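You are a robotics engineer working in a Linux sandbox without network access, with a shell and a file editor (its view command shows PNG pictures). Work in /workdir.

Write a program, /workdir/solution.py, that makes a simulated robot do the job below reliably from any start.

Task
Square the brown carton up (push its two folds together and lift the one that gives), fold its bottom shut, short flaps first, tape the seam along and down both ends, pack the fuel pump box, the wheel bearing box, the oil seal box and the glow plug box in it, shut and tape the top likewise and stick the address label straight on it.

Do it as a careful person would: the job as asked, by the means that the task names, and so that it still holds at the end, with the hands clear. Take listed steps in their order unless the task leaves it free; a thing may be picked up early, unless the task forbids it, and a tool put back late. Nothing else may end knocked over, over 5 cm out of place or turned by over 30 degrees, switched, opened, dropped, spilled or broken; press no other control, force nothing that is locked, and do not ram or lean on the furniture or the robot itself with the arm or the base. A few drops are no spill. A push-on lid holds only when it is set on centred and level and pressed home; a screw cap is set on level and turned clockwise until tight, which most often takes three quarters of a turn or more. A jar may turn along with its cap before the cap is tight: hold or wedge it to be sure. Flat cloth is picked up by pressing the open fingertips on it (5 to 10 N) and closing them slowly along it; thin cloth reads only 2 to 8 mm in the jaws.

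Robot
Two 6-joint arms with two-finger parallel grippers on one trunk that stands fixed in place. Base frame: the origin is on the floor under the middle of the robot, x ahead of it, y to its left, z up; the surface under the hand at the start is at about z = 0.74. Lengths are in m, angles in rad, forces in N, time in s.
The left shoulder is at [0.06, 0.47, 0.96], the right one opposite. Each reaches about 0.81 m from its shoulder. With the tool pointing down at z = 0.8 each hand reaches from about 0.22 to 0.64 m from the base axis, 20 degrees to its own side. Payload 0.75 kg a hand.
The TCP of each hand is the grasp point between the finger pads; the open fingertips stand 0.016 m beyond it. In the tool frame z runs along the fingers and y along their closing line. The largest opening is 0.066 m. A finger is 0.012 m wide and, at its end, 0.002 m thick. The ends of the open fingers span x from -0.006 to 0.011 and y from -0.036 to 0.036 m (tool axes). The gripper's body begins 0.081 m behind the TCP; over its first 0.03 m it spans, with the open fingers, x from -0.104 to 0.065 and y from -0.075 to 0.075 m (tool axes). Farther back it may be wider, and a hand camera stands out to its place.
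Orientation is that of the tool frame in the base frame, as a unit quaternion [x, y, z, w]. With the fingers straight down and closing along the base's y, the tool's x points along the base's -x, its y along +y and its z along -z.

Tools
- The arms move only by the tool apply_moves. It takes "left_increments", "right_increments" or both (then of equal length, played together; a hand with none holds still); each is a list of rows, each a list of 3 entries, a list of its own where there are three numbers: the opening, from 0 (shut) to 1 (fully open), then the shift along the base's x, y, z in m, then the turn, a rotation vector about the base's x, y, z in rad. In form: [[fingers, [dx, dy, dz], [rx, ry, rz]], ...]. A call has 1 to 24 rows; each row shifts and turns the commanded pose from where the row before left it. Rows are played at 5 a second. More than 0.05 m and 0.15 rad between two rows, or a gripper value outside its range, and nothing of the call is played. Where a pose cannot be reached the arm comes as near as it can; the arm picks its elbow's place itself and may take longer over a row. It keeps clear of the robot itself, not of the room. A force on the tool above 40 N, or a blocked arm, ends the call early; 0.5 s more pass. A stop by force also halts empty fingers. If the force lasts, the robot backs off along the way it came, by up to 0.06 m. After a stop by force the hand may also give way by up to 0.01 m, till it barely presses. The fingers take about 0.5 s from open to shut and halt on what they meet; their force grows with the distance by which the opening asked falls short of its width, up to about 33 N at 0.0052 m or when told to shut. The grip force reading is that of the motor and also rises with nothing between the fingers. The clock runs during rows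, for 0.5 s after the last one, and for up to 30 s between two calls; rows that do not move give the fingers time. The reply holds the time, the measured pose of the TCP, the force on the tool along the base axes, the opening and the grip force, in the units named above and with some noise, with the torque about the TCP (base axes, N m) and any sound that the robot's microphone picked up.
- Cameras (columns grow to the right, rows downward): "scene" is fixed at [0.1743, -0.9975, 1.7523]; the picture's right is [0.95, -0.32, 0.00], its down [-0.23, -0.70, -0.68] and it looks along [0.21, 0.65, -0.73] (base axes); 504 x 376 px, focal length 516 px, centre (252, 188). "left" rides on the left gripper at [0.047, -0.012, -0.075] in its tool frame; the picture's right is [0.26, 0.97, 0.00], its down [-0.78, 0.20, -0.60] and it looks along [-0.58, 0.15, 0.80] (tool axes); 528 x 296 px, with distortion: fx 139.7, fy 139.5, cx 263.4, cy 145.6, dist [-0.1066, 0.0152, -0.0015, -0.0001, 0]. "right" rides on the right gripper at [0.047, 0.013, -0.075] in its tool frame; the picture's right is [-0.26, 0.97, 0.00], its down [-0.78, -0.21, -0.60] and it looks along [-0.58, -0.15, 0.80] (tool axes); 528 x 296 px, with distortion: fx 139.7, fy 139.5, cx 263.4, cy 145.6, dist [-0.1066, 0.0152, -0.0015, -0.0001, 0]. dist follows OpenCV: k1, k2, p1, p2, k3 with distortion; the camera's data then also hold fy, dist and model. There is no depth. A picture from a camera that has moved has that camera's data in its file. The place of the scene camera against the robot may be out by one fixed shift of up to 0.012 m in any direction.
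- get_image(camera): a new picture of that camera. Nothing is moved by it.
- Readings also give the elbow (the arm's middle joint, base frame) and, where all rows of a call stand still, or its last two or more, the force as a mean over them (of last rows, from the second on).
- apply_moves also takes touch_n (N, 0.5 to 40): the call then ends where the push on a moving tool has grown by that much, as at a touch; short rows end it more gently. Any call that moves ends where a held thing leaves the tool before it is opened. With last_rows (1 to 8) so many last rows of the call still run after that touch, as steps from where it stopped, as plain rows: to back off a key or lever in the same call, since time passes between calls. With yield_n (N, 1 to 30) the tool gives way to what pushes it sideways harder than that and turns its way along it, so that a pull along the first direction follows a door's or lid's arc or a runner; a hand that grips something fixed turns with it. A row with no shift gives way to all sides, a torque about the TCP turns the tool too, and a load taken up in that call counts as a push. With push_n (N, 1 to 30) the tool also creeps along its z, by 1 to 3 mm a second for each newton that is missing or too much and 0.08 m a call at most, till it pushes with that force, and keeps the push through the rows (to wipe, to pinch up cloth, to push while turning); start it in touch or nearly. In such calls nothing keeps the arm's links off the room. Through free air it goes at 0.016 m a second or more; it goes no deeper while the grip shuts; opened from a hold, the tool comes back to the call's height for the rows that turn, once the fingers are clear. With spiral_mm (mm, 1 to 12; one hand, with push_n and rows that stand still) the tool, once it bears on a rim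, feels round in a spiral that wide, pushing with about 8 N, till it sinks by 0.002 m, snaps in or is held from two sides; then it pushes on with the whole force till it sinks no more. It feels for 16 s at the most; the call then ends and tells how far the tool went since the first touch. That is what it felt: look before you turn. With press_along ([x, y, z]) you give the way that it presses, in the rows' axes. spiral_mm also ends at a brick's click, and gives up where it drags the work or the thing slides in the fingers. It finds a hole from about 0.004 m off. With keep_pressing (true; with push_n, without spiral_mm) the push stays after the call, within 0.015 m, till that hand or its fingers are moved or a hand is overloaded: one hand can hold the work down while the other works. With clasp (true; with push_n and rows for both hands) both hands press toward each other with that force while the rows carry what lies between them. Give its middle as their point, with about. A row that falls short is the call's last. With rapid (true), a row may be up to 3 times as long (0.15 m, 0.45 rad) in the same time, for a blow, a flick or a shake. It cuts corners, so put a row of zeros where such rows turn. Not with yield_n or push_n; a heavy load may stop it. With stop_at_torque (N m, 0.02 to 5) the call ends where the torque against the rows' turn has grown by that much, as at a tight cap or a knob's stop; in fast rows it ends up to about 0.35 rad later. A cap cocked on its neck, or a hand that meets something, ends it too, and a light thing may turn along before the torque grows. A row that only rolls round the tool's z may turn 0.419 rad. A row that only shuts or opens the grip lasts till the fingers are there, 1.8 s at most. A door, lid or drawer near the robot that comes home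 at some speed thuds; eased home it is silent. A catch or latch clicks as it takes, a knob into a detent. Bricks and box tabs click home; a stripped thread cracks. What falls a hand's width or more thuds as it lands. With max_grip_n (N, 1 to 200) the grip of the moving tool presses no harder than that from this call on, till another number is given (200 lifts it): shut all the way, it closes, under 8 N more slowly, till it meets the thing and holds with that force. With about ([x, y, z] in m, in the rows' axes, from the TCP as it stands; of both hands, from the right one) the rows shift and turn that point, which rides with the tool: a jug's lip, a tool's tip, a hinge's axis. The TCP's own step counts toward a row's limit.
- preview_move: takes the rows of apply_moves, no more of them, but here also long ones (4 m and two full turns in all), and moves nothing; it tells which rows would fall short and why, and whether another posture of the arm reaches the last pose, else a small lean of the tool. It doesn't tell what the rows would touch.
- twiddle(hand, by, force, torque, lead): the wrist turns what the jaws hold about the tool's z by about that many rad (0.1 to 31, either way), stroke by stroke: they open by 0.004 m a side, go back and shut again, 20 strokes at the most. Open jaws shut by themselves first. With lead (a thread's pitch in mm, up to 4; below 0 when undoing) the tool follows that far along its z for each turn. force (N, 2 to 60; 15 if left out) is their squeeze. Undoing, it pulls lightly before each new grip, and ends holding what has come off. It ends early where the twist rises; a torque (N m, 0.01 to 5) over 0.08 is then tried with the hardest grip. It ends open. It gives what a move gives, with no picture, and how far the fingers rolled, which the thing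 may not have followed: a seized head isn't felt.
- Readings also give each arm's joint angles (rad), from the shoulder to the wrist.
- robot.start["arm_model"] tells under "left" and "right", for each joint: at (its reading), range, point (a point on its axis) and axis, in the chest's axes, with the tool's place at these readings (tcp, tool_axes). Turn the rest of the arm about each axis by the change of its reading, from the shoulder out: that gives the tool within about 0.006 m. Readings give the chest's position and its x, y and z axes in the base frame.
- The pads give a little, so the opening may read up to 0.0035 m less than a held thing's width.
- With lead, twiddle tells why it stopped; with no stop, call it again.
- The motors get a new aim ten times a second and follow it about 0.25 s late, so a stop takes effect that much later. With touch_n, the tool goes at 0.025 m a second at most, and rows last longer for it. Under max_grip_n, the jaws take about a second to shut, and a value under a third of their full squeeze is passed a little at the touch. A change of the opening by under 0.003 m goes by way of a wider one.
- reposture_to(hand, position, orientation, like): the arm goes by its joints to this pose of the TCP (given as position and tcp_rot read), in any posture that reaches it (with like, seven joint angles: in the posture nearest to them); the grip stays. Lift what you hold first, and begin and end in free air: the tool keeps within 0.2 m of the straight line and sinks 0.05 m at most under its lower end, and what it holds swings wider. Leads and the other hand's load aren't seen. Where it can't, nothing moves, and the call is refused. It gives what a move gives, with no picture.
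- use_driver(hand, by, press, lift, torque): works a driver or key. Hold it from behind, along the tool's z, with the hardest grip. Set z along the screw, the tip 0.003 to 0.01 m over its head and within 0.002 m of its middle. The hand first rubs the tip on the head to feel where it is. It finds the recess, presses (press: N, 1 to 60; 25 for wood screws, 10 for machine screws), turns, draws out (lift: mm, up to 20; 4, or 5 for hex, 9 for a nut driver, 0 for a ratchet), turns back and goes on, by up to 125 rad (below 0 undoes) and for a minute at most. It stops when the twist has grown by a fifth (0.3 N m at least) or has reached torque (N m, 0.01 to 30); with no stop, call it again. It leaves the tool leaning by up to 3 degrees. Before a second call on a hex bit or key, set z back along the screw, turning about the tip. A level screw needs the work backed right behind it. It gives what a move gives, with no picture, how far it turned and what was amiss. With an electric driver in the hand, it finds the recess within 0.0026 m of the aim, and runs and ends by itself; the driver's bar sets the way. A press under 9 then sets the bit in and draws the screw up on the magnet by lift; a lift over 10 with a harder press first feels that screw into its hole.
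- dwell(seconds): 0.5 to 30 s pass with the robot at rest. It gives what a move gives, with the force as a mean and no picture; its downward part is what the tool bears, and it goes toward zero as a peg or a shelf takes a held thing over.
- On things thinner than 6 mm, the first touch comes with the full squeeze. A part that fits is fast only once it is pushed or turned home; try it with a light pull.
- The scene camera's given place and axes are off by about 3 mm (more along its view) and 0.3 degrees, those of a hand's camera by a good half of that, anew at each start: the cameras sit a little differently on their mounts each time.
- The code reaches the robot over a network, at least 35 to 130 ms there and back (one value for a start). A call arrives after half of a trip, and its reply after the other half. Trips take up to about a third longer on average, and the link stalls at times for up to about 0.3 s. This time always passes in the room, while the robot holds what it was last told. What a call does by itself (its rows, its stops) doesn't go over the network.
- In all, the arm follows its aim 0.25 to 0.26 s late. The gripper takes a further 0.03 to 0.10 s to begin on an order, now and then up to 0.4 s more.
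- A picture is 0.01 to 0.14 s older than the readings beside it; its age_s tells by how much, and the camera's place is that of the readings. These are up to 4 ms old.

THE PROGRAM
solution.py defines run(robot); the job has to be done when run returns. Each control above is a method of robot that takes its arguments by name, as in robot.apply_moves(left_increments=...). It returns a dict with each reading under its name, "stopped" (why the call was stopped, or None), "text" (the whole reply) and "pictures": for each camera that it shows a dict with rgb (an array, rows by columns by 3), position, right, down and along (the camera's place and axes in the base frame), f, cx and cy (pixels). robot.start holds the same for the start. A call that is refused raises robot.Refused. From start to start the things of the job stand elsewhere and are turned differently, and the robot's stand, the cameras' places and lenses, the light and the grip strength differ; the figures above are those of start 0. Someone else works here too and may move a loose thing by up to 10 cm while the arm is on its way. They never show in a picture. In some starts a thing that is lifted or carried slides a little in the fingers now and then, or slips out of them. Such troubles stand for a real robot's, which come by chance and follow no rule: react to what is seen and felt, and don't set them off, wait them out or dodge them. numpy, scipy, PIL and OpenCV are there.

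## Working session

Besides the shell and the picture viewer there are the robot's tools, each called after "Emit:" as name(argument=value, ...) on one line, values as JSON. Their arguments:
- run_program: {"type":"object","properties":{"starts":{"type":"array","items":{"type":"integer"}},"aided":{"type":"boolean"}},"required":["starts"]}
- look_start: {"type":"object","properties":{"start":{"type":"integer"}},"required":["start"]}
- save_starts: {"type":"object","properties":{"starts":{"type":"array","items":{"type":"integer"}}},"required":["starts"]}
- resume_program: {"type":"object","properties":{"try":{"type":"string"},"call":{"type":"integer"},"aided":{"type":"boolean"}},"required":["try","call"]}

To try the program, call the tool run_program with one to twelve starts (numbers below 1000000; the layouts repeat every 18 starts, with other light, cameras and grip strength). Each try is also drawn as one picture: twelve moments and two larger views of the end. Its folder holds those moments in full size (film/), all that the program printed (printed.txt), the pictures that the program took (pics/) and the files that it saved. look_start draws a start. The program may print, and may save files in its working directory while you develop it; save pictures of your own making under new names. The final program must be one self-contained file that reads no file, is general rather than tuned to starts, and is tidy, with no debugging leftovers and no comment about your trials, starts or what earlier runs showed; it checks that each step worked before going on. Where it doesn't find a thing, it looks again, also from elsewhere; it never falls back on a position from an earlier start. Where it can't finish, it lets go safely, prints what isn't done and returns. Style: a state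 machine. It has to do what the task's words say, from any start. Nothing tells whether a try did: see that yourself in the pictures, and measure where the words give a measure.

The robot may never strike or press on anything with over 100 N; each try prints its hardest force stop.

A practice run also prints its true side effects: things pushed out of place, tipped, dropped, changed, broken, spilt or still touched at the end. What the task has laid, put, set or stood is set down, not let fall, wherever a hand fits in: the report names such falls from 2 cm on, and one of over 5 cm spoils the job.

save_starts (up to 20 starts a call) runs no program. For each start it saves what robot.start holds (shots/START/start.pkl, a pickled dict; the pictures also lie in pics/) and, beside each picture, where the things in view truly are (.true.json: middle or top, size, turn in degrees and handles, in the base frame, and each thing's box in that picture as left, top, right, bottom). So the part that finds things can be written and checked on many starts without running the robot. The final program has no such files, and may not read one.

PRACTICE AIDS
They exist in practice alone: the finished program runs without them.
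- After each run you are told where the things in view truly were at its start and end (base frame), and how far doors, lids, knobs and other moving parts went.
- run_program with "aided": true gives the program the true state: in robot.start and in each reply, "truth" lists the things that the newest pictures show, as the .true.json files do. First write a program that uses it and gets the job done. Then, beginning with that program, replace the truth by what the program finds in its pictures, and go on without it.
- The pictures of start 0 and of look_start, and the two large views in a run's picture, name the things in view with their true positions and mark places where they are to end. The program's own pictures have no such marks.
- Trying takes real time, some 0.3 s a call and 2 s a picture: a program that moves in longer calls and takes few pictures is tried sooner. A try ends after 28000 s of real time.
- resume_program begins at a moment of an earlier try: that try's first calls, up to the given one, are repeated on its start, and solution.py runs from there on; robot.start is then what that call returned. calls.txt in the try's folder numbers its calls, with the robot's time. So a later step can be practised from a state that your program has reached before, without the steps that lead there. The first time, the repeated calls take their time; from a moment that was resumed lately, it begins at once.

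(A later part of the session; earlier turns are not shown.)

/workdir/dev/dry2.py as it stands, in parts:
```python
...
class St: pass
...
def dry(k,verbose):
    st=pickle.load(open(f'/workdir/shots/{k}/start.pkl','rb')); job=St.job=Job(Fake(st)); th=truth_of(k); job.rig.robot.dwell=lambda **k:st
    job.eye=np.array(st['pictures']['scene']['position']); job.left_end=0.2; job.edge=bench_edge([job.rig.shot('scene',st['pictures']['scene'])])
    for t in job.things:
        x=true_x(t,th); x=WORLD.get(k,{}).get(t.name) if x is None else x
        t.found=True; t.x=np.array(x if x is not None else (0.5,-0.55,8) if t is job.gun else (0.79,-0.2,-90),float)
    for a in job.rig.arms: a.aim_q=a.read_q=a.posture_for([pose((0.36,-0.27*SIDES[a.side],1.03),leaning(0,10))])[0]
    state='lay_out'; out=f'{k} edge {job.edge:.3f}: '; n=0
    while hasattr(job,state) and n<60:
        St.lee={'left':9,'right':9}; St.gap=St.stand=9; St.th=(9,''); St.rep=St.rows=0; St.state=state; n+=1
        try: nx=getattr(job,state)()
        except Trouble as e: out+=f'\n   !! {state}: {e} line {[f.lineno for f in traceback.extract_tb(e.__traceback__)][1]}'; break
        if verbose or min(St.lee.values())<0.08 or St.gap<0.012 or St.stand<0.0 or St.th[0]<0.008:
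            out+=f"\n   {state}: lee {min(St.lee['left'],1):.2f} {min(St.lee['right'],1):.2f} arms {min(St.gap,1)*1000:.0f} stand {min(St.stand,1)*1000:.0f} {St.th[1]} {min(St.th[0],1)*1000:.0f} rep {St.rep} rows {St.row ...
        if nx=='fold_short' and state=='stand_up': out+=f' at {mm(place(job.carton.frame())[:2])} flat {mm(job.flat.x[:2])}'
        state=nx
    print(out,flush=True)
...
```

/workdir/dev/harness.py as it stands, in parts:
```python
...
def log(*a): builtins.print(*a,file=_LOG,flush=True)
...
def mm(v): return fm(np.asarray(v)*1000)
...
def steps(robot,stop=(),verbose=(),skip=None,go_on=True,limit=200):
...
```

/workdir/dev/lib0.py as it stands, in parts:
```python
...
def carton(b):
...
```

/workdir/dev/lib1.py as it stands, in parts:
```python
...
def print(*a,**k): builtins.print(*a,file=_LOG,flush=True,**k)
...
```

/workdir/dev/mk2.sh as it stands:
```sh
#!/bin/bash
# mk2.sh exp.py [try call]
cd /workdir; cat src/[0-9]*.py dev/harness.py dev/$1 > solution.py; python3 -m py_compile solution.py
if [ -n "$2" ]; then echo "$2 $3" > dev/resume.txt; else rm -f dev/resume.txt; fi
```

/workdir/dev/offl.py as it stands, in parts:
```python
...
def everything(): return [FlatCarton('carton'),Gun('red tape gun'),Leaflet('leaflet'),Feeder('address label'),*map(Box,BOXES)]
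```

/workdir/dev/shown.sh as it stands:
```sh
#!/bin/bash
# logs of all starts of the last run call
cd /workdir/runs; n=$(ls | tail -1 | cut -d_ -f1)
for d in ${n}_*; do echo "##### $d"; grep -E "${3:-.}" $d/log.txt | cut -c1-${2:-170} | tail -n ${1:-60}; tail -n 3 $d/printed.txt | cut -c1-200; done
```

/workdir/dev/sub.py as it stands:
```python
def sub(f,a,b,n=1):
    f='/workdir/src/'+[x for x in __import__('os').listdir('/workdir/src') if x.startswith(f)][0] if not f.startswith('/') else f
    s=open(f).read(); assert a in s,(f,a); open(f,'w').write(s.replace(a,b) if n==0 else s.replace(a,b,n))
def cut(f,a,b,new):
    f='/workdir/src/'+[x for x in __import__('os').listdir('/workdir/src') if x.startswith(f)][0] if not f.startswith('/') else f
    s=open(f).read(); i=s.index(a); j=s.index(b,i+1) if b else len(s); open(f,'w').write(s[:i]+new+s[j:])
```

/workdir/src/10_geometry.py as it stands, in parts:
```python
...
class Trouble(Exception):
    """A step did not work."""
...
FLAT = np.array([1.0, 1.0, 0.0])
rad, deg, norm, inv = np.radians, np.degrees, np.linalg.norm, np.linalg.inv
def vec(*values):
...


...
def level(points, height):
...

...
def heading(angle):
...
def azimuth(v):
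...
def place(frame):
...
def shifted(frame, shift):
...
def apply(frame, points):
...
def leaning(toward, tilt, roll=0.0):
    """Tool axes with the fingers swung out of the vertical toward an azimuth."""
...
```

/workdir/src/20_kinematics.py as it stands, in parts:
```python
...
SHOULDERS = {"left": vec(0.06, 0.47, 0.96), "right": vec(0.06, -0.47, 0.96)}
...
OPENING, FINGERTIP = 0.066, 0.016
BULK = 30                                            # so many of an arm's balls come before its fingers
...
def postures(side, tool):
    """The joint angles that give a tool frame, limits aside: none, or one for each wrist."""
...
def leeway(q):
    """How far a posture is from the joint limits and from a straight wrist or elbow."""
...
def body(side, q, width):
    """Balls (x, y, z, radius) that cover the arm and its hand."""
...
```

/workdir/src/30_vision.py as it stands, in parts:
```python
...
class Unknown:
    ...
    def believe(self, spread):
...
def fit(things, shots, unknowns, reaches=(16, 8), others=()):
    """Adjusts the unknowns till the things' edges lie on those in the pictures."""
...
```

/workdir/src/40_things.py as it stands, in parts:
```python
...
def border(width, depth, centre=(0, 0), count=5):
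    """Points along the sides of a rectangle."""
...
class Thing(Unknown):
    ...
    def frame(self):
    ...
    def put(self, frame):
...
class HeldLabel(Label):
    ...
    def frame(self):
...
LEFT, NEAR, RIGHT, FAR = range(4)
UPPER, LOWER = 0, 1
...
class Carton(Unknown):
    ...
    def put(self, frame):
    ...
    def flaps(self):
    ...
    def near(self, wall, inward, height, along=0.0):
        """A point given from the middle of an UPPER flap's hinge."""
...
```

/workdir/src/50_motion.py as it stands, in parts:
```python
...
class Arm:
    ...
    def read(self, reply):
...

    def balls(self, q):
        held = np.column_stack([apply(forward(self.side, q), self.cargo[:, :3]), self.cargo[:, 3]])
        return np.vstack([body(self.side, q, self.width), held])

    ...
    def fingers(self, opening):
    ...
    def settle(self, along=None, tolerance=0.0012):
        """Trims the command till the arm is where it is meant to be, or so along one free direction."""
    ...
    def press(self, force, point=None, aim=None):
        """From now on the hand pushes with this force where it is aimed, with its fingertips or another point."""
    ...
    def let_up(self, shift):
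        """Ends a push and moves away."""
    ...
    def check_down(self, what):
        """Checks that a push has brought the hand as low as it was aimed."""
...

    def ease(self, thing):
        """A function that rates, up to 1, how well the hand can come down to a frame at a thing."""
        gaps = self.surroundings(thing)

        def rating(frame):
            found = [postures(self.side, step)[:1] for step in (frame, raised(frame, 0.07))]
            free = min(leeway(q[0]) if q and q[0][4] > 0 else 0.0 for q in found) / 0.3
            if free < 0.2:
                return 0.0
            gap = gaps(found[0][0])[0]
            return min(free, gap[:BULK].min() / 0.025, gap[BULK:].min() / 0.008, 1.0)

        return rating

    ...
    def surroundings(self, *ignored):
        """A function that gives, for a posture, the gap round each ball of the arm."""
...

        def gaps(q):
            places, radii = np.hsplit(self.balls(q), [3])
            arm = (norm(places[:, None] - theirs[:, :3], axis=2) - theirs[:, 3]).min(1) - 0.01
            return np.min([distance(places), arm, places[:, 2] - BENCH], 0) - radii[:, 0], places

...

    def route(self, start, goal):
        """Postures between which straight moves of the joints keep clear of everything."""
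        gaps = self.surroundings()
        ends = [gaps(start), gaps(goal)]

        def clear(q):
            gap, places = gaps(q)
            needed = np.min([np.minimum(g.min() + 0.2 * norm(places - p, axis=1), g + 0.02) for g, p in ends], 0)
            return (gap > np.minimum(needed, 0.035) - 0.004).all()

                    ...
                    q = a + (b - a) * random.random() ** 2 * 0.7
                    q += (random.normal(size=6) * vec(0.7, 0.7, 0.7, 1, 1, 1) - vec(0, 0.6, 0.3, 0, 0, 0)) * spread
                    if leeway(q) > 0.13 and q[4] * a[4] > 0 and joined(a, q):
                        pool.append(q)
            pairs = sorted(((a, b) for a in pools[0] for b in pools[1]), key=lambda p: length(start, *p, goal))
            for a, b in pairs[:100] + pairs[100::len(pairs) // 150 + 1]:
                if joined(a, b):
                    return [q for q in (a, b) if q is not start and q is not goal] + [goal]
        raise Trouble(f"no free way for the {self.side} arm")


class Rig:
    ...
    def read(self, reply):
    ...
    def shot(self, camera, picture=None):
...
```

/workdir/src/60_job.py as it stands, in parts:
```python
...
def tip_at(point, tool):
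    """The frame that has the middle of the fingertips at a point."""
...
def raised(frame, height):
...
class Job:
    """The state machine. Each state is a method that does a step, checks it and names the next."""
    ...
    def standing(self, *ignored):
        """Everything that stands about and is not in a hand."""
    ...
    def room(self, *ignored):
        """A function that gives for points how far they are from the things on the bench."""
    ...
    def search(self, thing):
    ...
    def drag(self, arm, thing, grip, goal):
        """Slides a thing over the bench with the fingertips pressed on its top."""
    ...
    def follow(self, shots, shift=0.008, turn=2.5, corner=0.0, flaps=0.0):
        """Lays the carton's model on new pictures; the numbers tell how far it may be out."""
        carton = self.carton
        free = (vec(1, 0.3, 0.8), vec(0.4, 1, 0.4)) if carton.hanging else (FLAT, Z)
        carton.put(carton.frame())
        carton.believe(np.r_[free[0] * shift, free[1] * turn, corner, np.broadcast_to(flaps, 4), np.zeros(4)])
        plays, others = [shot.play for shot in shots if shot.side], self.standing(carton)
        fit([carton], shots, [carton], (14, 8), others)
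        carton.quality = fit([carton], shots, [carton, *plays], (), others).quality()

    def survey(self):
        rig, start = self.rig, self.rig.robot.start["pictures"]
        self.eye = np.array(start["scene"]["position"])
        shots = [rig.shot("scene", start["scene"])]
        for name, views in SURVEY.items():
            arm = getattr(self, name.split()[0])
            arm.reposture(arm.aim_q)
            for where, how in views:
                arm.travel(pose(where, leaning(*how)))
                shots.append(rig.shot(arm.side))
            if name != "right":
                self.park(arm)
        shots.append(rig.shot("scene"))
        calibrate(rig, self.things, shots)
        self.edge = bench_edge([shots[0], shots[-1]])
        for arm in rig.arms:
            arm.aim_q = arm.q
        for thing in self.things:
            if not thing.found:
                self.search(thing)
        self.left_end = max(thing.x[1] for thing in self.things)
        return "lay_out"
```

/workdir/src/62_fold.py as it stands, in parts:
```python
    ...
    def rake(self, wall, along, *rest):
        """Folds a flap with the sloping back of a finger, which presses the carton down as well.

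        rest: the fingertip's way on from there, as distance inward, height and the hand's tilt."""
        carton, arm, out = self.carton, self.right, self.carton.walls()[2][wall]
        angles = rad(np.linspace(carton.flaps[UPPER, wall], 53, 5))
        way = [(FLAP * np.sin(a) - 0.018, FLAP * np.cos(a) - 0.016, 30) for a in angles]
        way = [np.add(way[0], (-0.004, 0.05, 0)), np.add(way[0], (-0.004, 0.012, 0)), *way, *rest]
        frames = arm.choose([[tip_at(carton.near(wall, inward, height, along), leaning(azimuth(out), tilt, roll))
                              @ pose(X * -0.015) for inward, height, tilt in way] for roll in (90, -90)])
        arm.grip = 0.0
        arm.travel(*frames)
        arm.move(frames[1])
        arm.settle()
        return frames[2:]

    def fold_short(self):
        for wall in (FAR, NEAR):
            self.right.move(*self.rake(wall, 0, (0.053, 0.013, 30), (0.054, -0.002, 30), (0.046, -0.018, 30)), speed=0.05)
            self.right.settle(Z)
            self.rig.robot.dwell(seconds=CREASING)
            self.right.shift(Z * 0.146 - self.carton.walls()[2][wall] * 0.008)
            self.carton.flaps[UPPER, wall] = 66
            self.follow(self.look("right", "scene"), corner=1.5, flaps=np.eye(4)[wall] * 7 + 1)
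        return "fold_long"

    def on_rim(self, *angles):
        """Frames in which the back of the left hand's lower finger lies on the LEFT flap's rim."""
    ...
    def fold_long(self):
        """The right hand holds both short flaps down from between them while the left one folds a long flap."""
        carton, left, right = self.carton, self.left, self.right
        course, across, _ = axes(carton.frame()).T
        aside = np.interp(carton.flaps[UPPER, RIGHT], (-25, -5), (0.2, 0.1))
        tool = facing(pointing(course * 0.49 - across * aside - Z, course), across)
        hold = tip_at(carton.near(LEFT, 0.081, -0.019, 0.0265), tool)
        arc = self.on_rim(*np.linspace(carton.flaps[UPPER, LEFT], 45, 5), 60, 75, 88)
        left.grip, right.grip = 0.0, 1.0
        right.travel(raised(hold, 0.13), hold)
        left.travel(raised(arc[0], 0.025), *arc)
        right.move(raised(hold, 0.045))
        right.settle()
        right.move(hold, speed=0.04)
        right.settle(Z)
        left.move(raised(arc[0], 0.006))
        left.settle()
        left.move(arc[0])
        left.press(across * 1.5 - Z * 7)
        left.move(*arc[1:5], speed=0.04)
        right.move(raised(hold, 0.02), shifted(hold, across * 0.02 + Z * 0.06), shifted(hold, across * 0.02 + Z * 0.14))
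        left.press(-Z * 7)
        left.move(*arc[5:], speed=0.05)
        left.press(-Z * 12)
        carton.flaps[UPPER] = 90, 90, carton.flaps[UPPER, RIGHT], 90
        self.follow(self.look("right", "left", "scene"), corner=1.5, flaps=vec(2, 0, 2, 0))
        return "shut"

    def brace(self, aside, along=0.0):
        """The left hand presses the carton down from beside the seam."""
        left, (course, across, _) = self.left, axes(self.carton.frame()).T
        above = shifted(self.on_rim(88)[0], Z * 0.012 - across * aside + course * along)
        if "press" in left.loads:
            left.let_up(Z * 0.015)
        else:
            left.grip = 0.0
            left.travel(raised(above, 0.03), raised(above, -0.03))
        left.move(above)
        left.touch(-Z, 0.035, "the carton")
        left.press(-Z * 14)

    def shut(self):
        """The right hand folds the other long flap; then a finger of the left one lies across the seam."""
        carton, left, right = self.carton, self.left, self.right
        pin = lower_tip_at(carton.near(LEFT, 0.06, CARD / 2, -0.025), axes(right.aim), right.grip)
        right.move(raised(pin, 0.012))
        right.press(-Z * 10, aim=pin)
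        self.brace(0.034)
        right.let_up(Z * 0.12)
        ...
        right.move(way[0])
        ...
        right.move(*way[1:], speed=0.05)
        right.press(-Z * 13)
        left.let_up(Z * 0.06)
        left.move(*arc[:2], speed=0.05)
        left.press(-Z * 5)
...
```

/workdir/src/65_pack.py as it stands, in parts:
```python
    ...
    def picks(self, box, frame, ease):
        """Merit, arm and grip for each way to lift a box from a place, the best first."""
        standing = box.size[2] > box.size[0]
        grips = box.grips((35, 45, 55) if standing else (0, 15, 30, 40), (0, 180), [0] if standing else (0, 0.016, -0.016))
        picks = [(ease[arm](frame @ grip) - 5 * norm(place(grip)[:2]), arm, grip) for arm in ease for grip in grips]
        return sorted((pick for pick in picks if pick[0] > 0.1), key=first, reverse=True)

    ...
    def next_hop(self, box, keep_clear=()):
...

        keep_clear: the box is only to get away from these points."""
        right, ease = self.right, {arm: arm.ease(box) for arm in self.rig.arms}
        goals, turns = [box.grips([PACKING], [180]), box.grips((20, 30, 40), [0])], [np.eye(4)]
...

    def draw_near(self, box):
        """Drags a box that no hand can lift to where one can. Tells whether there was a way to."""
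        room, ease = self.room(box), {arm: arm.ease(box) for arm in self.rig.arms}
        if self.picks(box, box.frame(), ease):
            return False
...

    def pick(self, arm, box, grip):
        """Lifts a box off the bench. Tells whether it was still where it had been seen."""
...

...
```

```bash
cd /workdir && cat > /tmp/p1.py <<'E'
import sys; sys.argv=['x']
exec(open('/workdir/dev/dry2.py').read().split("if __name__")[0])
_p=Job.pack
def pk(s):
    try: return _p(s)
    except Trouble as e:
        print(St.hops,e); pickle.dump(([t.x for t in s.things],s.carton.frame(),s.carton.x,[b.name for b in s.packed],[a.aim_q for a in s.rig.arms]),open(f'/tmp/st{K}.pkl','wb'))
        box=[b for b in s.boxes if b not in s.packed][0]; print(box.name,box.x,place(s.carton.frame()),[ (t.name[:4],t.x.round(2)) for t in s.things[3:]])
        for arm in s.rig.arms:
            gaps=arm.surroundings(box); R=[]
            for w in (0.02,):
              arm.width=w
              for turn,tilt,roll in product(range(-60,61,15),(15,30,38,45,55,65),(0,90,-90,180)):
                f=tip_at(place(box.frame())+Z*box.size[2],leaning(azimuth(place(box.frame())-SHOULDERS[arm.side])+turn,tilt,roll))
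                q=postures(arm.side,f); q2=postures(arm.side,raised(f,0.07))
                if q and q2:
                    g=gaps(q[0])[0]; R.append((round(min(min(leeway(q[0]),leeway(q2[0]))/0.3,g[:BULK].min()/0.025),2),turn,tilt,roll,round(leeway(q[0]),2),round(g[:BULK].min(),3),int(g[:BULK].argmin())))
            print(arm.side,*sorted(R,reverse=True)[:7],sep='\n   ')
        raise
Job.pack=pk
K=int(os.environ['K']); dry(K,False)
E
K=1 python3 /tmp/p1.py | sed 's/np.float64//g' | grep -v ": lee" > /tmp/o1 & K=5 python3 /tmp/p1.py | sed 's/np.float64//g'| grep -v ": lee" > /tmp/o5; wait; cat /tmp/o1; head -2 /tmp/o5; tail -2 /tmp/o5
```

```text
 pump:l0 pump:r10 seal:l15 no way to bring the wheel bearing box to the carton
wheel bearing box [5.74e-01 1.70e-02 1.71e+02] [ 0.3875  -0.2025   0.79225] [('addr', array([  0.56,   0.13, -90.  ])), ('fuel', array([  0.34,  -0.18, 150.  ])), ('whee', array([5.70e-01, 2.00e-02, 1.71e+02])), ('oil ', array([ 0.44,  0.17, -0.  ])), ('glow', array([   0.3 ,    0.19, -104.  ]))]
left
   ((0.53), 30, 45, -90, (0.16), (0.016), 23)
   ((0.44), 15, 38, -90, (0.2), (0.011), 20)
   ((0.41), 30, 38, -90, (0.12), (0.027), 23)
   ((0.38), 15, 30, 90, (0.11), (0.01), 27)
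   ((0.38), 15, 30, -90, (0.11), (0.01), 28)
   ((0.37), 15, 45, -90, (0.23), (0.009), 19)
   ((0.33), 30, 38, 180, (0.12), (0.008), 16)
right
   ((0.14), -15, 38, 180, (0.09), (0.004), 14)
   ((0.14), -15, 38, 90, (0.09), (0.004), 14)
   ((0.14), -15, 38, 0, (0.09), (0.004), 14)
   ((0.14), -15, 38, -90, (0.09), (0.004), 14)
   ((-0.07), 0, 38, 90, (0.12), (-0.002), 14)
   ((-0.07), 0, 38, 0, (0.12), (-0.002), 14)
   ((-0.07), 0, 38, -90, (0.12), (-0.002), 14)
1 edge 0.249:  at (388,-202) flat (455,-202)
   !! pack: no way to bring the wheel bearing box to the carton line 5
 pump:l0 pump:r10 bear:r15 no free way for the right arm
wheel bearing box [ 5.29e-01 -8.00e-02 -9.30e+01] [ 0.3825  -0.2075   0.79225] [('addr', array([ 5.6e-01,  3.0e-02, -9.0e+01])), ('fuel', array([  0.34,  -0.18, 150.  ])), ('whee', array([ 5.3e-01, -8.0e-02, -9.3e+01])), ('oil ', array([ 4.3e-01, -4.0e-02, -5.9e+01])), ('glow', array([4.40e-01, 5.00e-02, 1.69e+02]))]
5 edge 0.243:  at (382,-208) flat (455,-302)
   !! pack: no free way for the right arm line 5
```

```bash
cd /workdir && cat > /tmp/e.py <<'E'
exec(open('/workdir/dev/sub.py').read())
sub('50','''    def route(self, start, goal):
        """Postures between which straight moves of the joints keep clear of everything."""''','''    def route(self, start, goal, margin=0.035):
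        """Postures between which straight moves of the joints keep clear of everything."""''')
sub('50','np.minimum(needed, 0.035) - 0.004','np.minimum(needed, margin) - 0.004')
sub('50','''        raise Trouble(f"no free way for''','''        if margin > 0.02:
            return self.route(start, goal, margin - 0.01)
        raise Trouble(f"no free way for''')
cut('65','        room, ease = self.room(box), {arm: arm.ease(box) for arm in self.rig.arms}\n        if self.picks','    def pick(self','''        start, room = box.frame(), self.room(box)
        ease = {arm: arm.ease(box, OPENING) for arm in self.rig.arms}
        if self.picks(box, start, ease):
            return False
        touches = []
        for arm in self.rig.arms:
            rating, toward = arm.ease(box, 0), azimuth(place(start) - SHOULDERS[arm.side]) - box.x[2]
            for turn, tilt, roll in product((0, 15, -15, 30, -30), (15, 30, 38, 45), (0, 90, -90)):
                grip = tip_at(Z * box.size[2], leaning(toward + turn, tilt, roll))
                touches.append((rating(start @ grip), rating, arm, grip))
        touches = sorted(touches, key=first)[-12:]
        rim = apply(start, level(border(*box.size[:2]), 0.015))
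        for way in (heading(toward) * length for length in np.arange(0.04, 0.2, 0.02) for toward in range(0, 360, 30)):
            goal = shifted(start, way)
            free = min(room(rim + way * share).min() for share in np.linspace(0.1, 1, 10)) > 0.008
            if free and goal[0, 3] > self.edge + 0.055 and any(pick[0] > 0.5 for pick in self.picks(box, goal, ease)):
                merit, arm, grip = max(((min(merit, rating(goal @ grip)), arm, grip)
                                        for merit, rating, arm, grip in touches), key=first)
                if merit > 0.3:
                    log('   drag',box.name,arm.side,mm(way),'tilt%.0f'%deg(np.arccos(-grip[2,2])),merit) #DEV
                    arm.fingers(0.0)
                    self.drag(arm, box, grip, goal)
                    return True
        return False

''')
sub('65','{arm: arm.ease(box) for arm in self.rig.arms}','{arm: arm.ease(box, OPENING) for arm in self.rig.arms}')
sub('50','''    def ease(self, thing):''','''    def ease(self, thing, width):''')
sub('50','gap = gaps(found[0][0])[0]','gap = gaps(found[0][0], width)[0]')
sub('50','''        def gaps(q):
            places, radii = np.hsplit(self.balls(q), [3])''','''        def gaps(q, width=None):
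            places, radii = np.hsplit(self.balls(q, width), [3])''')
sub('50','''    def balls(self, q):''','''    def balls(self, q, width=None):''')
sub('50','body(self.side, q, self.width), held','body(self.side, q, self.width if width is None else width), held')
sub('65','''        grips = box.grips((35, 45, 55) if standing else (0, 15, 30, 40), (0, 180), [0] if standing else (0, 0.016, -0.016))
''','''        tilts, offsets = ((35, 45, 55), [0]) if standing else ((0, 15, 30, 40), (0, 0.016, -0.016))
        grips = box.grips(tilts, (0, 180), offsets)
''')
E
python3 /tmp/e.py; sed -i 's/        except Trouble as e: out+=/        except Trouble as e: print(getattr(St,"hops","")); St.hops=""; out+=/' dev/dry2.py; python3 dev/dry2.py 1 | cut -c1-150 & python3 dev/dry2.py 5 | cut -c1-150; wait
cat > dev/x3.py <<'E'
def run(robot): steps(robot,verbose=(),stop=('fold_short',),skip=None)
E
dev/mk2.sh x3.py 085_start6 405
```

```text
   hops  pump:l0 pump:r10 DRAG bear:l38 bear:l30 bear:r10 seal:l0 seal:r10 plug:l0 plug:r10 cpu 14
1 edge 0.249:  at (388,-202) flat (455,-202)
   take_gun: lee 1.00 0.37 arms 104 stand 85 tape -2 rep 0 rows 50
   tape: lee 0.22 0.41 arms 1 stand 56 leaf 71 rep 1 rows 178
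   take_gun: lee 1.00 0.37 arms 126 stand 71 tape -2 rep 0 rows 34
   tape: lee 0.17 0.40 arms 4 stand 32 leaf 67 rep 1 rows 179
   take_label: lee 0.53 0.93 arms 247 stand 85 addr -3 rep 0 rows 53
   press_label: lee 0.28 0.52 arms -10 stand 31 addr 140 rep 0 rows 167
   hops  pump:l0 pump:r10 bear:r15 bear:r10 seal:l30 seal:r10 plug:l15 plug:r10 cpu 19
5 edge 0.243:  at (382,-208) flat (455,-302)
   take_gun: lee 1.00 0.49 arms 107 stand 74 tape -2 rep 0 rows 49
   tape: lee 0.20 0.52 arms 1 stand 51 leaf 72 rep 1 rows 175
   pack: lee 0.34 0.74 arms 243 stand 69 glow 7 rep 0 rows 78
   pack: lee 0.53 0.28 arms 137 stand 61 glow 7 rep 0 rows 108
   take_gun: lee 1.00 0.49 arms 134 stand 68 tape -2 rep 0 rows 32
   tape: lee 0.16 0.48 arms 4 stand 28 leaf 67 rep 1 rows 177
   take_label: lee 0.33 0.74 arms 239 stand 85 addr -3 rep 0 rows 51
   press_label: lee 0.26 0.53 arms -10 stand 27 addr 152 rep 0 rows 164
```

Emit:
resume_program(try="085_start6", call=405, aided=true)

```text
start 6: the program ran to its end; ended at 972 s after 322 calls; force stops 0; side effects: none; picture: runs/092_start6/film.png
truly, at the start (base frame, m): fuel pump box middle [0.494, 0.2, 0.76], turned -114.0 degrees; brown carton inside top [0.432, -0.158, 0.818], turned -83.0 degrees; wheel bearing box middle [0.39, 0.116, 0.752], turned -63.0 degrees; oil seal box middle [0.478, 0.039, 0.756], turned 173.0 degrees; glow plug box middle [0.392, 0.223, 0.754], turned 106.0 degrees; address label middle [0.6, 0.175, 0.815], turned -97.0 degrees; brown carton left bottom flap middle [0.387, -0.129, 0.748], turned to 0.0 degrees (shut 90.0, open 0.0); brown carton front bottom flap middle [0.388, -0.164, 0.742], turned to 0.0 degrees (shut 90.0, open 0.0); brown carton left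 wall middle [0.471, -0.118, 0.748], turned to 2.0 degrees (shut 90.0, open 0.0); brown carton back bottom flap middle [0.406, -0.313, 0.751], turned to 0.0 degrees (shut 90.0, open 0.0); brown carton left top flap middle [0.556, -0.107, 0.748], turned to 0.0 degrees (shut 90.0, open 0.0); brown carton back wall middle [0.495, -0.301, 0.751], turned to 178.0 degrees (shut 90.0, open 0.0); brown carton right bottom flap middle [0.415, -0.347, 0.744], turned to -0.0 degrees (shut 90.0, open 0.0); brown carton front top flap middle [0.564, -0.142, 0.742], turned to 0.0 degrees (shut 90.0, open 0.0); label feeder middle [0.625, 0.172, 0.777], turned -97.0 degrees; brown carton right wall middle [0.499, -0.337, 0.744], turned to 2.0 degrees (shut 90.0, open 0.0)
truly, at the end (base frame, m): brown carton middle [0.457, -0.116, 0.792], turned -34.0 degrees; fuel pump box middle [0.376, -0.154, 0.767], turned 146.0 degrees; brown carton inside top [0.414, -0.18, 0.748], turned -34.0 degrees; wheel bearing box middle [0.381, -0.157, 0.799], turned 56.0 degrees; oil seal box middle [0.461, -0.21, 0.763], turned 146.0 degrees; glow plug box middle [0.458, -0.208, 0.793], turned 146.0 degrees; address label middle [0.6, 0.175, 0.815], turned -97.0 degrees; brown carton right top flap middle [0.51, -0.243, 0.878], turned to 0.6 degrees (shut 90.0, open 0.0); brown carton front top flap middle [0.46, -0.111, 0.881], turned to -8.7 degrees (shut 90.0, open 0.0); brown carton back top flap middle [0.366, -0.263, 0.877], turned to -30.9 degrees (shut 90.0, open 0.0); brown carton left top flap middle [0.323, -0.119, 0.878], turned to -0.6 degrees (shut 90.0, open 0.0); brown carton right wall middle [0.51, -0.244, 0.793], turned to 87.4 degrees (shut 90.0, open 0.0); brown carton back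 wall middle [0.377, -0.247, 0.793], turned to 92.6 degrees (shut 90.0, open 0.0); brown carton right bottom flap middle [0.477, -0.224, 0.746], turned to 89.7 degrees (shut 90.0, open 0.0); brown carton left wall middle [0.324, -0.12, 0.793], turned to 87.4 degrees (shut 90.0, open 0.0); brown carton back bottom flap middle [0.398, -0.216, 0.742], turned to 89.7 degrees (shut 90.0, open 0.0)
truly, parts that move: brown carton left bottom flap turns from 90 (shut) to 0 (open) degrees: 0 at the start, 0 to 120.1 on the way, 89.7 at the end; brown carton front bottom flap turns from 90 (shut) to 0 (open) degrees: 0 at the start, -5.5 to 90.3 on the way, 89.7 at the end; brown carton left wall turns from 90 (shut) to 0 (open) degrees: 2 at the start, 2 to 135 on the way, 87.4 at the end; brown carton back bottom flap turns from 90 (shut) to 0 (open) degrees: 0 at the start, -25.8 to 90.1 on the way, 89.7 at the end; brown carton left top flap turns from 90 (shut) to 0 (open) degrees: 0 at the start, -0.7 to 0 on the way, -0.6 at the end; brown carton back wall turns from 90 (shut) to 0 (open) degrees: 178 at the start, 45 to 178 on the way, 92.6 at the end; brown carton right bottom flap turns from 90 (shut) to 0 (open) degrees: -0 at the start, -0 to 112.2 on the way, 89.7 at the end; brown carton front top flap turns from 90 (shut) to 0 (open) degrees: 0 at the start, -21.3 to 3.5 on the way, -8.7 at the end
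pack: a move was cut short (stopped in row 16 (right hand): the held thing left the tool; the commanded pose is now the measured one)
```

```bash
cd /workdir && dev/shown.sh 70 170 "^[^ ]|hop|fallen|packed|drag|NOTE|follow" | grep -v "=== pack"
```

```text
##### 092_start6
   hop fuel pump box right tilt10 False
      NOTE #423 stopped in row 16 (right hand): the held thing left the tool; the commanded pose is now the measured one
TROUBLE pack a move was cut short (stopped in row 16 (right hand): the held thing left the tool; the commanded pose is now the measured one)
=== recover at call 426 t=577 cpu=2
  follow #453 no truth
  follow #453 no truth
   fallen fuel pump box (0.085, 0.052, 0.04) 0.74 0.53 (358,39) 148.50120900341204
   fallen fuel pump box (0.04, 0.052, 0.085) 0.74 0.28 (358,39) 148.50120900341204
   fallen fuel pump box (0.085, 0.04, 0.052) 0.74 0.41 (360,43) 148.23491014706826
   hop fuel pump box right tilt0 (597,-273,740)
   hop fuel pump box right tilt10 False
  follow #513 o(416,-182,793) az146 w(-0.00,-0.00,1.00) th93 U(-9,-1,-31,1) L(90,90,90,0) | q0.52 e(-3,-3,-1) r(-0,0,-0) th+0 U(1,1,-2,-1)
  follow #526 o(417,-182,793) az146 w(0.00,0.01,1.00) th93 U(-9,-1,-31,1) L(90,90,90,0) | q0.55 e(-3,-3,-1) r(0,-0,-0) th-0 U(0,1,-2,-1)
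   packed fuel pump box (-4,-2,-1) 0.57 (51,-0,-37)
   hop wheel bearing box right tilt40 (609,-304,740)
   hop wheel bearing box right tilt10 False
  follow #584 o(417,-182,793) az146 w(0.00,0.01,1.00) th93 U(-9,-1,-31,1) L(90,90,90,0) | q0.50 e(-3,-3,-1) r(0,-0,-0) th-0 U(0,1,-2,-1)
  follow #601 o(417,-182,793) az146 w(0.00,0.01,1.00) th93 U(-9,-1,-31,1) L(90,90,90,0) | q0.54 e(-3,-3,-1) r(0,-0,-1) th-0 U(1,1,-2,-1)
   packed wheel bearing box (-3,-3,-1) 0.61 (44,-1,-7)
   hop oil seal box left tilt40 (357,10,740)
   hop oil seal box right tilt10 False
  follow #651 o(417,-182,793) az146 w(0.00,0.00,1.00) th93 U(-9,-1,-31,1) L(90,90,90,90) | q0.51 e(-3,-3,-1) r(0,-0,-1) th+0 U(1,1,-2,-1)
  follow #662 o(417,-182,793) az146 w(0.00,0.00,1.00) th93 U(-9,-1,-31,1) L(90,90,90,90) | q0.52 e(-3,-2,-1) r(0,-0,-1) th+0 U(1,1,-2,-1)
   packed oil seal box (-2,-5,-1) 0.56 (-55,0,-36)
   hop glow plug box left tilt15 (357,10,740)
   hop glow plug box right tilt10 False
  follow #711 o(417,-182,793) az146 w(0.00,0.00,1.00) th93 U(-9,-1,-31,1) L(90,90,90,90) | q0.49 e(-3,-2,-1) r(0,-0,-0) th-0 U(1,2,1,-2)
  follow #727 o(417,-182,793) az146 w(0.00,0.00,1.00) th93 U(-9,-1,-31,1) L(90,90,90,90) | q0.53 e(-3,-2,-1) r(0,-0,-0) th+0 U(1,1,1,-1)
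   packed glow plug box (-2,-4,0) 0.57 (-51,0,-9)
=== fold_short at call 727 t=972 cpu=37
sounds {'rip', 'snap'}
pack: a move was cut short (stopped in row 16 (right hand): the held thing left the tool; the commanded pose is now the measured one)
```

```bash
cd /workdir && cat > /tmp/e.py <<'E'
exec(open('/workdir/dev/sub.py').read())
cut('60','        carton = self.carton\n        free = (vec(1, 0.3','    def survey(self)','''        carton, trials = self.carton, []
        free = (vec(1, 0.3, 0.8), vec(0.4, 1, 0.4)) if carton.hanging else (FLAT, Z)
        spread = np.r_[free[0] * shift, free[1] * turn, corner, np.broadcast_to(flaps, 4), np.zeros(4)]
        plays, others = [shot.play for shot in shots if shot.side], self.standing(carton)
        carton.put(carton.frame())
        before = carton.x.copy()
        for doubt, reaches in ((1, (14, 8)), (3, (30, 14, 8))):
            carton.x = before.copy()
            carton.believe(spread * doubt)
            fit([carton], shots, [carton], reaches, others)
            quality = fit([carton], shots, [carton, *plays], (), others).quality()
            trials.append((quality - 0.015 * doubt, quality, carton.x.copy()))
            if quality > 0.42:
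                break
        _, carton.quality, carton.x = max(trials, key=first)
        if len(trials) > 1: log('   wide',['%.2f'%t[1] for t in trials]) #DEV

''')
sub('62','''        hold = tip_at(carton.near(LEFT, 0.081, -0.019, 0.0265), tool)
        arc = self.on_rim(*np.linspace(carton.flaps[UPPER, LEFT], 45, 5), 60, 75, 88)
''','''        covered = carton.flaps[UPPER, LEFT] > 35             # then the short flaps are held down already
        hold = tip_at(carton.near(LEFT, 0.081, 0.06 if covered else -0.019, 0.0265), tool)
        arc = self.on_rim(*np.linspace(min(carton.flaps[UPPER, LEFT], 45), 45, 5), 60, 75, 88)
''')
sub('62','''        left.press(-Z * 12)
''','''        left.press(-Z * 12)
        left.check_down("the first long flap")
''')
sub('62','''        right.press(-Z * 13)
''','''        right.press(-Z * 13)
        right.check_down("the second long flap")
''')
sub('62','''        left.press(-Z * 14)
        right.let_up(Z * 0.12)
''','''        left.press(-Z * 14)
        left.check_down("the seam")
        right.let_up(Z * 0.12)
''')
sub('62','''            self.right.settle(Z)
''','''            self.right.settle(Z)
            self.right.check_down("a short flap")
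''')
sub('62','np.linspace(carton.flaps[UPPER, wall], 53, 5)','np.linspace(min(carton.flaps[UPPER, wall], 53), 53, 5)')
E
python3 /tmp/e.py; cat > dev/x3.py <<'E'
def run(robot): steps(robot)
E
dev/mk2.sh x3.py
cat > dev/brief.py <<'E'
"""one line a start, with troubles"""
import glob,os,re,sys
n=sys.argv[1] if len(sys.argv)>1 else sorted(os.listdir('/workdir/runs'))[-1][:3]
for d in sorted(glob.glob(f'/workdir/runs/{n}_*'),key=lambda d:int(d.split('start')[-1])):
    L=open(d+'/log.txt').read().split('\n'); st=[l.split() for l in L if l.startswith('===')]; k=int(d.split('start')[-1])
    g=lambda p:[m.group(1) for l in L if (m:=re.search(p,l))]
    print(os.path.basename(d),f'L{k%18}',st and ' '.join(st[-1][1:]),'| hops',len(g('( hop )')),'drag',len(g('( drag )')),'wide',len(g('( wide )')),'| tape',[t.count('.') for t in g(r'^   tape (\S+)')],'| label',g(r'^   label .*\) (\S{1,5})'),'| down',[max([int(x) for x in g(r'down\? \w+ '+w+r'.*,(-?\d+)\)')],default=None) for w in('a short','the first','the second','the seam')])
    last=''
    for l in L:
        if l.startswith('==='): last=l.split()[4]
        if l.startswith('TROUBLE'): print('     @'+last,l[8:150])
    p=open(d+'/printed.txt').read()
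    if 'Traceback' in p or 'Not done' in p: print('    ',p.strip().split('\n')[-1][:200])
E
```

```text
(no output)
```

Emit:
run_program(starts=[0,1,2,5,8,9,11,12,14,15,16,17], aided=true)

```text
start 0: the program ran to its end; ended at 1220 s after 872 calls; force stops 0; side effects: none; picture: runs/093_start0/film.png
truly, at the start (base frame, m): fuel pump box middle [0.496, 0.192, 0.76], turned 41.0 degrees; brown carton inside top [0.406, -0.223, 0.818], turned -90.0 degrees; wheel bearing box middle [0.351, 0.012, 0.752], turned -42.0 degrees; oil seal box middle [0.542, -0.032, 0.756], turned -81.0 degrees; glow plug box middle [0.384, 0.192, 0.754], turned -143.0 degrees; address label middle [0.61, 0.083, 0.815], turned -90.0 degrees; brown carton left bottom flap middle [0.366, -0.188, 0.748], turned to 0.0 degrees (shut 90.0, open 0.0); brown carton front bottom flap middle [0.362, -0.223, 0.742], turned to 0.0 degrees (shut 90.0, open 0.0); brown carton left wall middle [0.451, -0.188, 0.748], turned to 2.0 degrees (shut 90.0, open 0.0); brown carton back bottom flap middle [0.362, -0.373, 0.751], turned to 0.0 degrees (shut 90.0, open 0.0); brown carton back wall middle [0.451, -0.373, 0.751], turned to 178.0 degrees (shut 90.0, open 0.0); brown carton left top flap middle [0.536, -0.188, 0.748], turned to 0.0 degrees (shut 90.0, open 0.0); brown carton front top flap middle [0.54, -0.223, 0.742], turned to 0.0 degrees (shut 90.0, open 0.0); brown carton right bottom flap middle [0.366, -0.408, 0.744], turned to -0.0 degrees (shut 90.0, open 0.0); brown carton right wall middle [0.451, -0.408, 0.744], turned to 2.0 degrees (shut 90.0, open 0.0); brown carton back top flap middle [0.54, -0.373, 0.751], turned to 0.0 degrees (shut 90.0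, open 0.0)
truly, at the end (base frame, m): brown carton middle [0.447, -0.137, 0.792], turned -29.0 degrees; address label middle [0.429, -0.187, 0.845], turned -120.0 degrees; red tape gun middle [0.53, -0.595, 0.769], turned 10.0 degrees; brown carton back wall middle [0.379, -0.275, 0.792], turned to 92.6 degrees (shut 90.0, open 0.0); label feeder middle [0.636, 0.083, 0.777], turned -90.0 degrees; brown carton back top flap middle [0.397, -0.242, 0.843], turned to 90.0 degrees (shut 90.0, open 0.0)
truly, parts that move: brown carton left bottom flap turns from 90 (shut) to 0 (open) degrees: 0 at the start, 0 to 123.5 on the way, 89.7 at the end; brown carton front bottom flap turns from 90 (shut) to 0 (open) degrees: 0 at the start, -5.4 to 90.4 on the way, 90 at the end; brown carton left wall turns from 90 (shut) to 0 (open) degrees: 2 at the start, 2 to 135 on the way, 87.4 at the end; brown carton back bottom flap turns from 90 (shut) to 0 (open) degrees: 0 at the start, -26.5 to 90.3 on the way, 90 at the end; brown carton back wall turns from 90 (shut) to 0 (open) degrees: 178 at the start, 45 to 178 on the way, 92.6 at the end; brown carton left top flap turns from 90 (shut) to 0 (open) degrees: 0 at the start, -1.1 to 110.6 on the way, 89.7 at the end; brown carton front top flap turns from 90 (shut) to 0 (open) degrees: 0 at the start, -35.3 to 90.4 on the way, 90 at the end; brown carton right bottom flap turns from 90 (shut) to 0 (open) degrees: -0 at the start, -0.1 to 111.1 on the way, 89.7 at the end

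start 1: the program ran to its end; ended at 1366 s after 1047 calls; force stops 0; side effects: none; picture: runs/093_start1/film.png
truly, at the start (base frame, m): brown carton middle [0.425, -0.127, 0.742], turned -90.0 degrees; fuel pump box middle [0.378, 0.225, 0.76], turned -78.0 degrees; brown carton inside top [0.38, -0.127, 0.818], turned -90.0 degrees; wheel bearing box middle [0.574, 0.017, 0.752], turned 171.0 degrees; oil seal box middle [0.428, 0.103, 0.756], turned -112.0 degrees; glow plug box middle [0.301, 0.192, 0.754], turned -104.0 degrees; address label middle [0.56, 0.133, 0.815], turned -90.0 degrees; brown carton back wall middle [0.425, -0.277, 0.751], turned to 178.0 degrees (shut 90.0, open 0.0); brown carton back top flap middle [0.514, -0.277, 0.751], turned to 0.0 degrees (shut 90.0, open 0.0); brown carton back bottom flap middle [0.336, -0.277, 0.751], turned to 0.0 degrees (shut 90.0, open 0.0); brown carton front top flap middle [0.514, -0.127, 0.742], turned to 0.0 degrees (shut 90.0, open 0.0); brown carton left wall middle [0.425, -0.092, 0.748], turned to 2.0 degrees (shut 90.0, open 0.0); brown carton left top flap middle [0.51, -0.092, 0.748], turned to 0.0 degrees (shut 90.0, open 0.0); brown carton front bottom flap middle [0.336, -0.127, 0.742], turned to 0.0 degrees (shut 90.0, open 0.0); brown carton left bottom flap middle [0.34, -0.092, 0.748], turned to 0.0 degrees (shut 90.0, open 0.0); red tape gun middle [0.464, -0.543, 0.769], turned 10.0 degrees
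truly, at the end (base frame, m): brown carton middle [0.417, -0.13, 0.792], turned -29.0 degrees; address label middle [0.399, -0.178, 0.845], turned -120.0 degrees; brown carton back top flap middle [0.366, -0.234, 0.843], turned to 90.1 degrees (shut 90.0, open 0.0); brown carton front top flap middle [0.398, -0.164, 0.843], turned to 90.2 degrees (shut 90.0, open 0.0); brown carton left top flap middle [0.319, -0.161, 0.839], turned to 89.9 degrees (shut 90.0, open 0.0); brown carton back wall middle [0.347, -0.267, 0.792], turned to 92.5 degrees (shut 90.0, open 0.0); brown carton left wall middle [0.285, -0.144, 0.792], turned to 87.5 degrees (shut 90.0, open 0.0); red tape gun middle [0.475, -0.545, 0.769], turned 10.0 degrees; label feeder middle [0.586, 0.133, 0.777], turned -90.0 degrees
truly, parts that move: brown carton back wall turns from 90 (shut) to 0 (open) degrees: 178 at the start, 45 to 178 on the way, 92.5 at the end; brown carton back top flap turns from 90 (shut) to 0 (open) degrees: 0 at the start, -46.2 to 90.3 on the way, 90.1 at the end; brown carton back bottom flap turns from 90 (shut) to 0 (open) degrees: 0 at the start, -20.5 to 90.3 on the way, 90 at the end; brown carton front top flap turns from 90 (shut) to 0 (open) degrees: 0 at the start, -35.1 to 90.4 on the way, 90.2 at the end; brown carton left wall turns from 90 (shut) to 0 (open) degrees: 2 at the start, 2 to 135 on the way, 87.5 at the end; brown carton left top flap turns from 90 (shut) to 0 (open) degrees: 0 at the start, -0.5 to 110.7 on the way, 89.9 at the end; brown carton front bottom flap turns from 90 (shut) to 0 (open) degrees: 0 at the start, -5.3 to 90.4 on the way, 90 at the end; brown carton left bottom flap turns from 90 (shut) to 0 (open) degrees: 0 at the start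, 0 to 112.6 on the way, 89.7 at the end
pack: the left hand did not meet the wheel bearing box
pack: the left hand did not meet the wheel bearing box

start 2: the program ran to its end; ended at 1318 s after 973 calls; force stops 0; side effects: none; picture: runs/093_start2/film.png
truly, at the start (base frame, m): fuel pump box middle [0.52, 0.108, 0.76], turned 25.0 degrees; brown carton inside top [0.426, -0.188, 0.818], turned -94.0 degrees; wheel bearing box middle [0.366, 0.074, 0.752], turned -168.0 degrees; oil seal box middle [0.514, -0.001, 0.756], turned -82.0 degrees; glow plug box middle [0.387, 0.147, 0.754], turned -177.0 degrees; address label middle [0.636, 0.106, 0.815], turned -72.0 degrees; brown carton left bottom flap middle [0.388, -0.15, 0.748], turned to 0.0 degrees (shut 90.0, open 0.0); brown carton front bottom flap middle [0.382, -0.185, 0.742], turned to 0.0 degrees (shut 90.0, open 0.0); brown carton left wall middle [0.473, -0.156, 0.748], turned to 2.0 degrees (shut 90.0, open 0.0); brown carton back bottom flap middle [0.372, -0.335, 0.751], turned to 0.0 degrees (shut 90.0, open 0.0); brown carton right bottom flap middle [0.373, -0.37, 0.744], turned to -0.0 degrees (shut 90.0, open 0.0); brown carton back wall middle [0.461, -0.341, 0.751], turned to 178.0 degrees (shut 90.0, open 0.0); brown carton left top flap middle [0.558, -0.162, 0.748], turned to 0.0 degrees (shut 90.0, open 0.0); brown carton front top flap middle [0.559, -0.197, 0.742], turned to 0.0 degrees (shut 90.0, open 0.0); brown carton right wall middle [0.458, -0.376, 0.744], turned to 2.0 degrees (shut 90.0, open 0.0); brown carton back top flap middle [0.549, -0.347, 0.751], turned to 0.0 degrees (shut 90.0, open 0.0)
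truly, at the end (base frame, m): address label middle [0.413, -0.182, 0.845], turned -119.0 degrees; red tape gun middle [0.544, -0.598, 0.769], turned 9.0 degrees; label feeder middle [0.66, 0.114, 0.777], turned -72.0 degrees; brown carton back wall middle [0.368, -0.272, 0.792], turned to 92.5 degrees (shut 90.0, open 0.0); brown carton back top flap middle [0.386, -0.239, 0.843], turned to 90.0 degrees (shut 90.0, open 0.0)
truly, parts that move: brown carton left bottom flap turns from 90 (shut) to 0 (open) degrees: 0 at the start, 0 to 122 on the way, 89.7 at the end; brown carton front bottom flap turns from 90 (shut) to 0 (open) degrees: 0 at the start, -5 to 90.4 on the way, 90 at the end; brown carton left wall turns from 90 (shut) to 0 (open) degrees: 2 at the start, 2 to 135 on the way, 87.5 at the end; brown carton back bottom flap turns from 90 (shut) to 0 (open) degrees: 0 at the start, -19 to 90.3 on the way, 90 at the end; brown carton right bottom flap turns from 90 (shut) to 0 (open) degrees: -0 at the start, -0.1 to 112.2 on the way, 89.7 at the end; brown carton back wall turns from 90 (shut) to 0 (open) degrees: 178 at the start, 45 to 178 on the way, 92.5 at the end; brown carton left top flap turns from 90 (shut) to 0 (open) degrees: 0 at the start, -0.8 to 110.6 on the way, 89.7 at the end; brown carton front top flap turns from 90 (shut) to 0 (open) degrees: 0 at the start, -34.3 to 90.4 on the way, 90 at the end
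pack: a move was cut short (stopped in row 11 (right hand): the held thing left the tool; the commanded pose is now the measured one)

start 5: the program ran to its end; ended at 1364 s after 1076 calls; force stops 0; side effects: none; picture: runs/093_start5/film.png
truly, at the start (base frame, m): fuel pump box middle [0.428, 0.136, 0.76], turned -9.0 degrees; brown carton inside top [0.38, -0.227, 0.818], turned -90.0 degrees; wheel bearing box middle [0.529, -0.08, 0.752], turned -93.0 degrees; oil seal box middle [0.429, -0.041, 0.756], turned -59.0 degrees; glow plug box middle [0.442, 0.051, 0.754], turned 169.0 degrees; address label middle [0.56, 0.033, 0.815], turned -90.0 degrees; brown carton back bottom flap middle [0.336, -0.377, 0.751], turned to 0.0 degrees (shut 90.0, open 0.0); brown carton back wall middle [0.425, -0.377, 0.751], turned to 178.0 degrees (shut 90.0, open 0.0); brown carton right bottom flap middle [0.34, -0.412, 0.744], turned to -0.0 degrees (shut 90.0, open 0.0); brown carton front bottom flap middle [0.336, -0.227, 0.742], turned to 0.0 degrees (shut 90.0, open 0.0); brown carton right wall middle [0.425, -0.412, 0.744], turned to 2.0 degrees (shut 90.0, open 0.0); brown carton left bottom flap middle [0.34, -0.192, 0.748], turned to 0.0 degrees (shut 90.0, open 0.0); brown carton left wall middle [0.425, -0.192, 0.748], turned to 2.0 degrees (shut 90.0, open 0.0); brown carton back top flap middle [0.514, -0.377, 0.751], turned to 0.0 degrees (shut 90.0, open 0.0); brown carton right top flap middle [0.51, -0.412, 0.744], turned to -0.0 degrees (shut 90.0, open 0.0); brown carton front top flap middle [0.514, -0.227, 0.742], turned to 0.0 degrees (shut 90.0, open 0.0)
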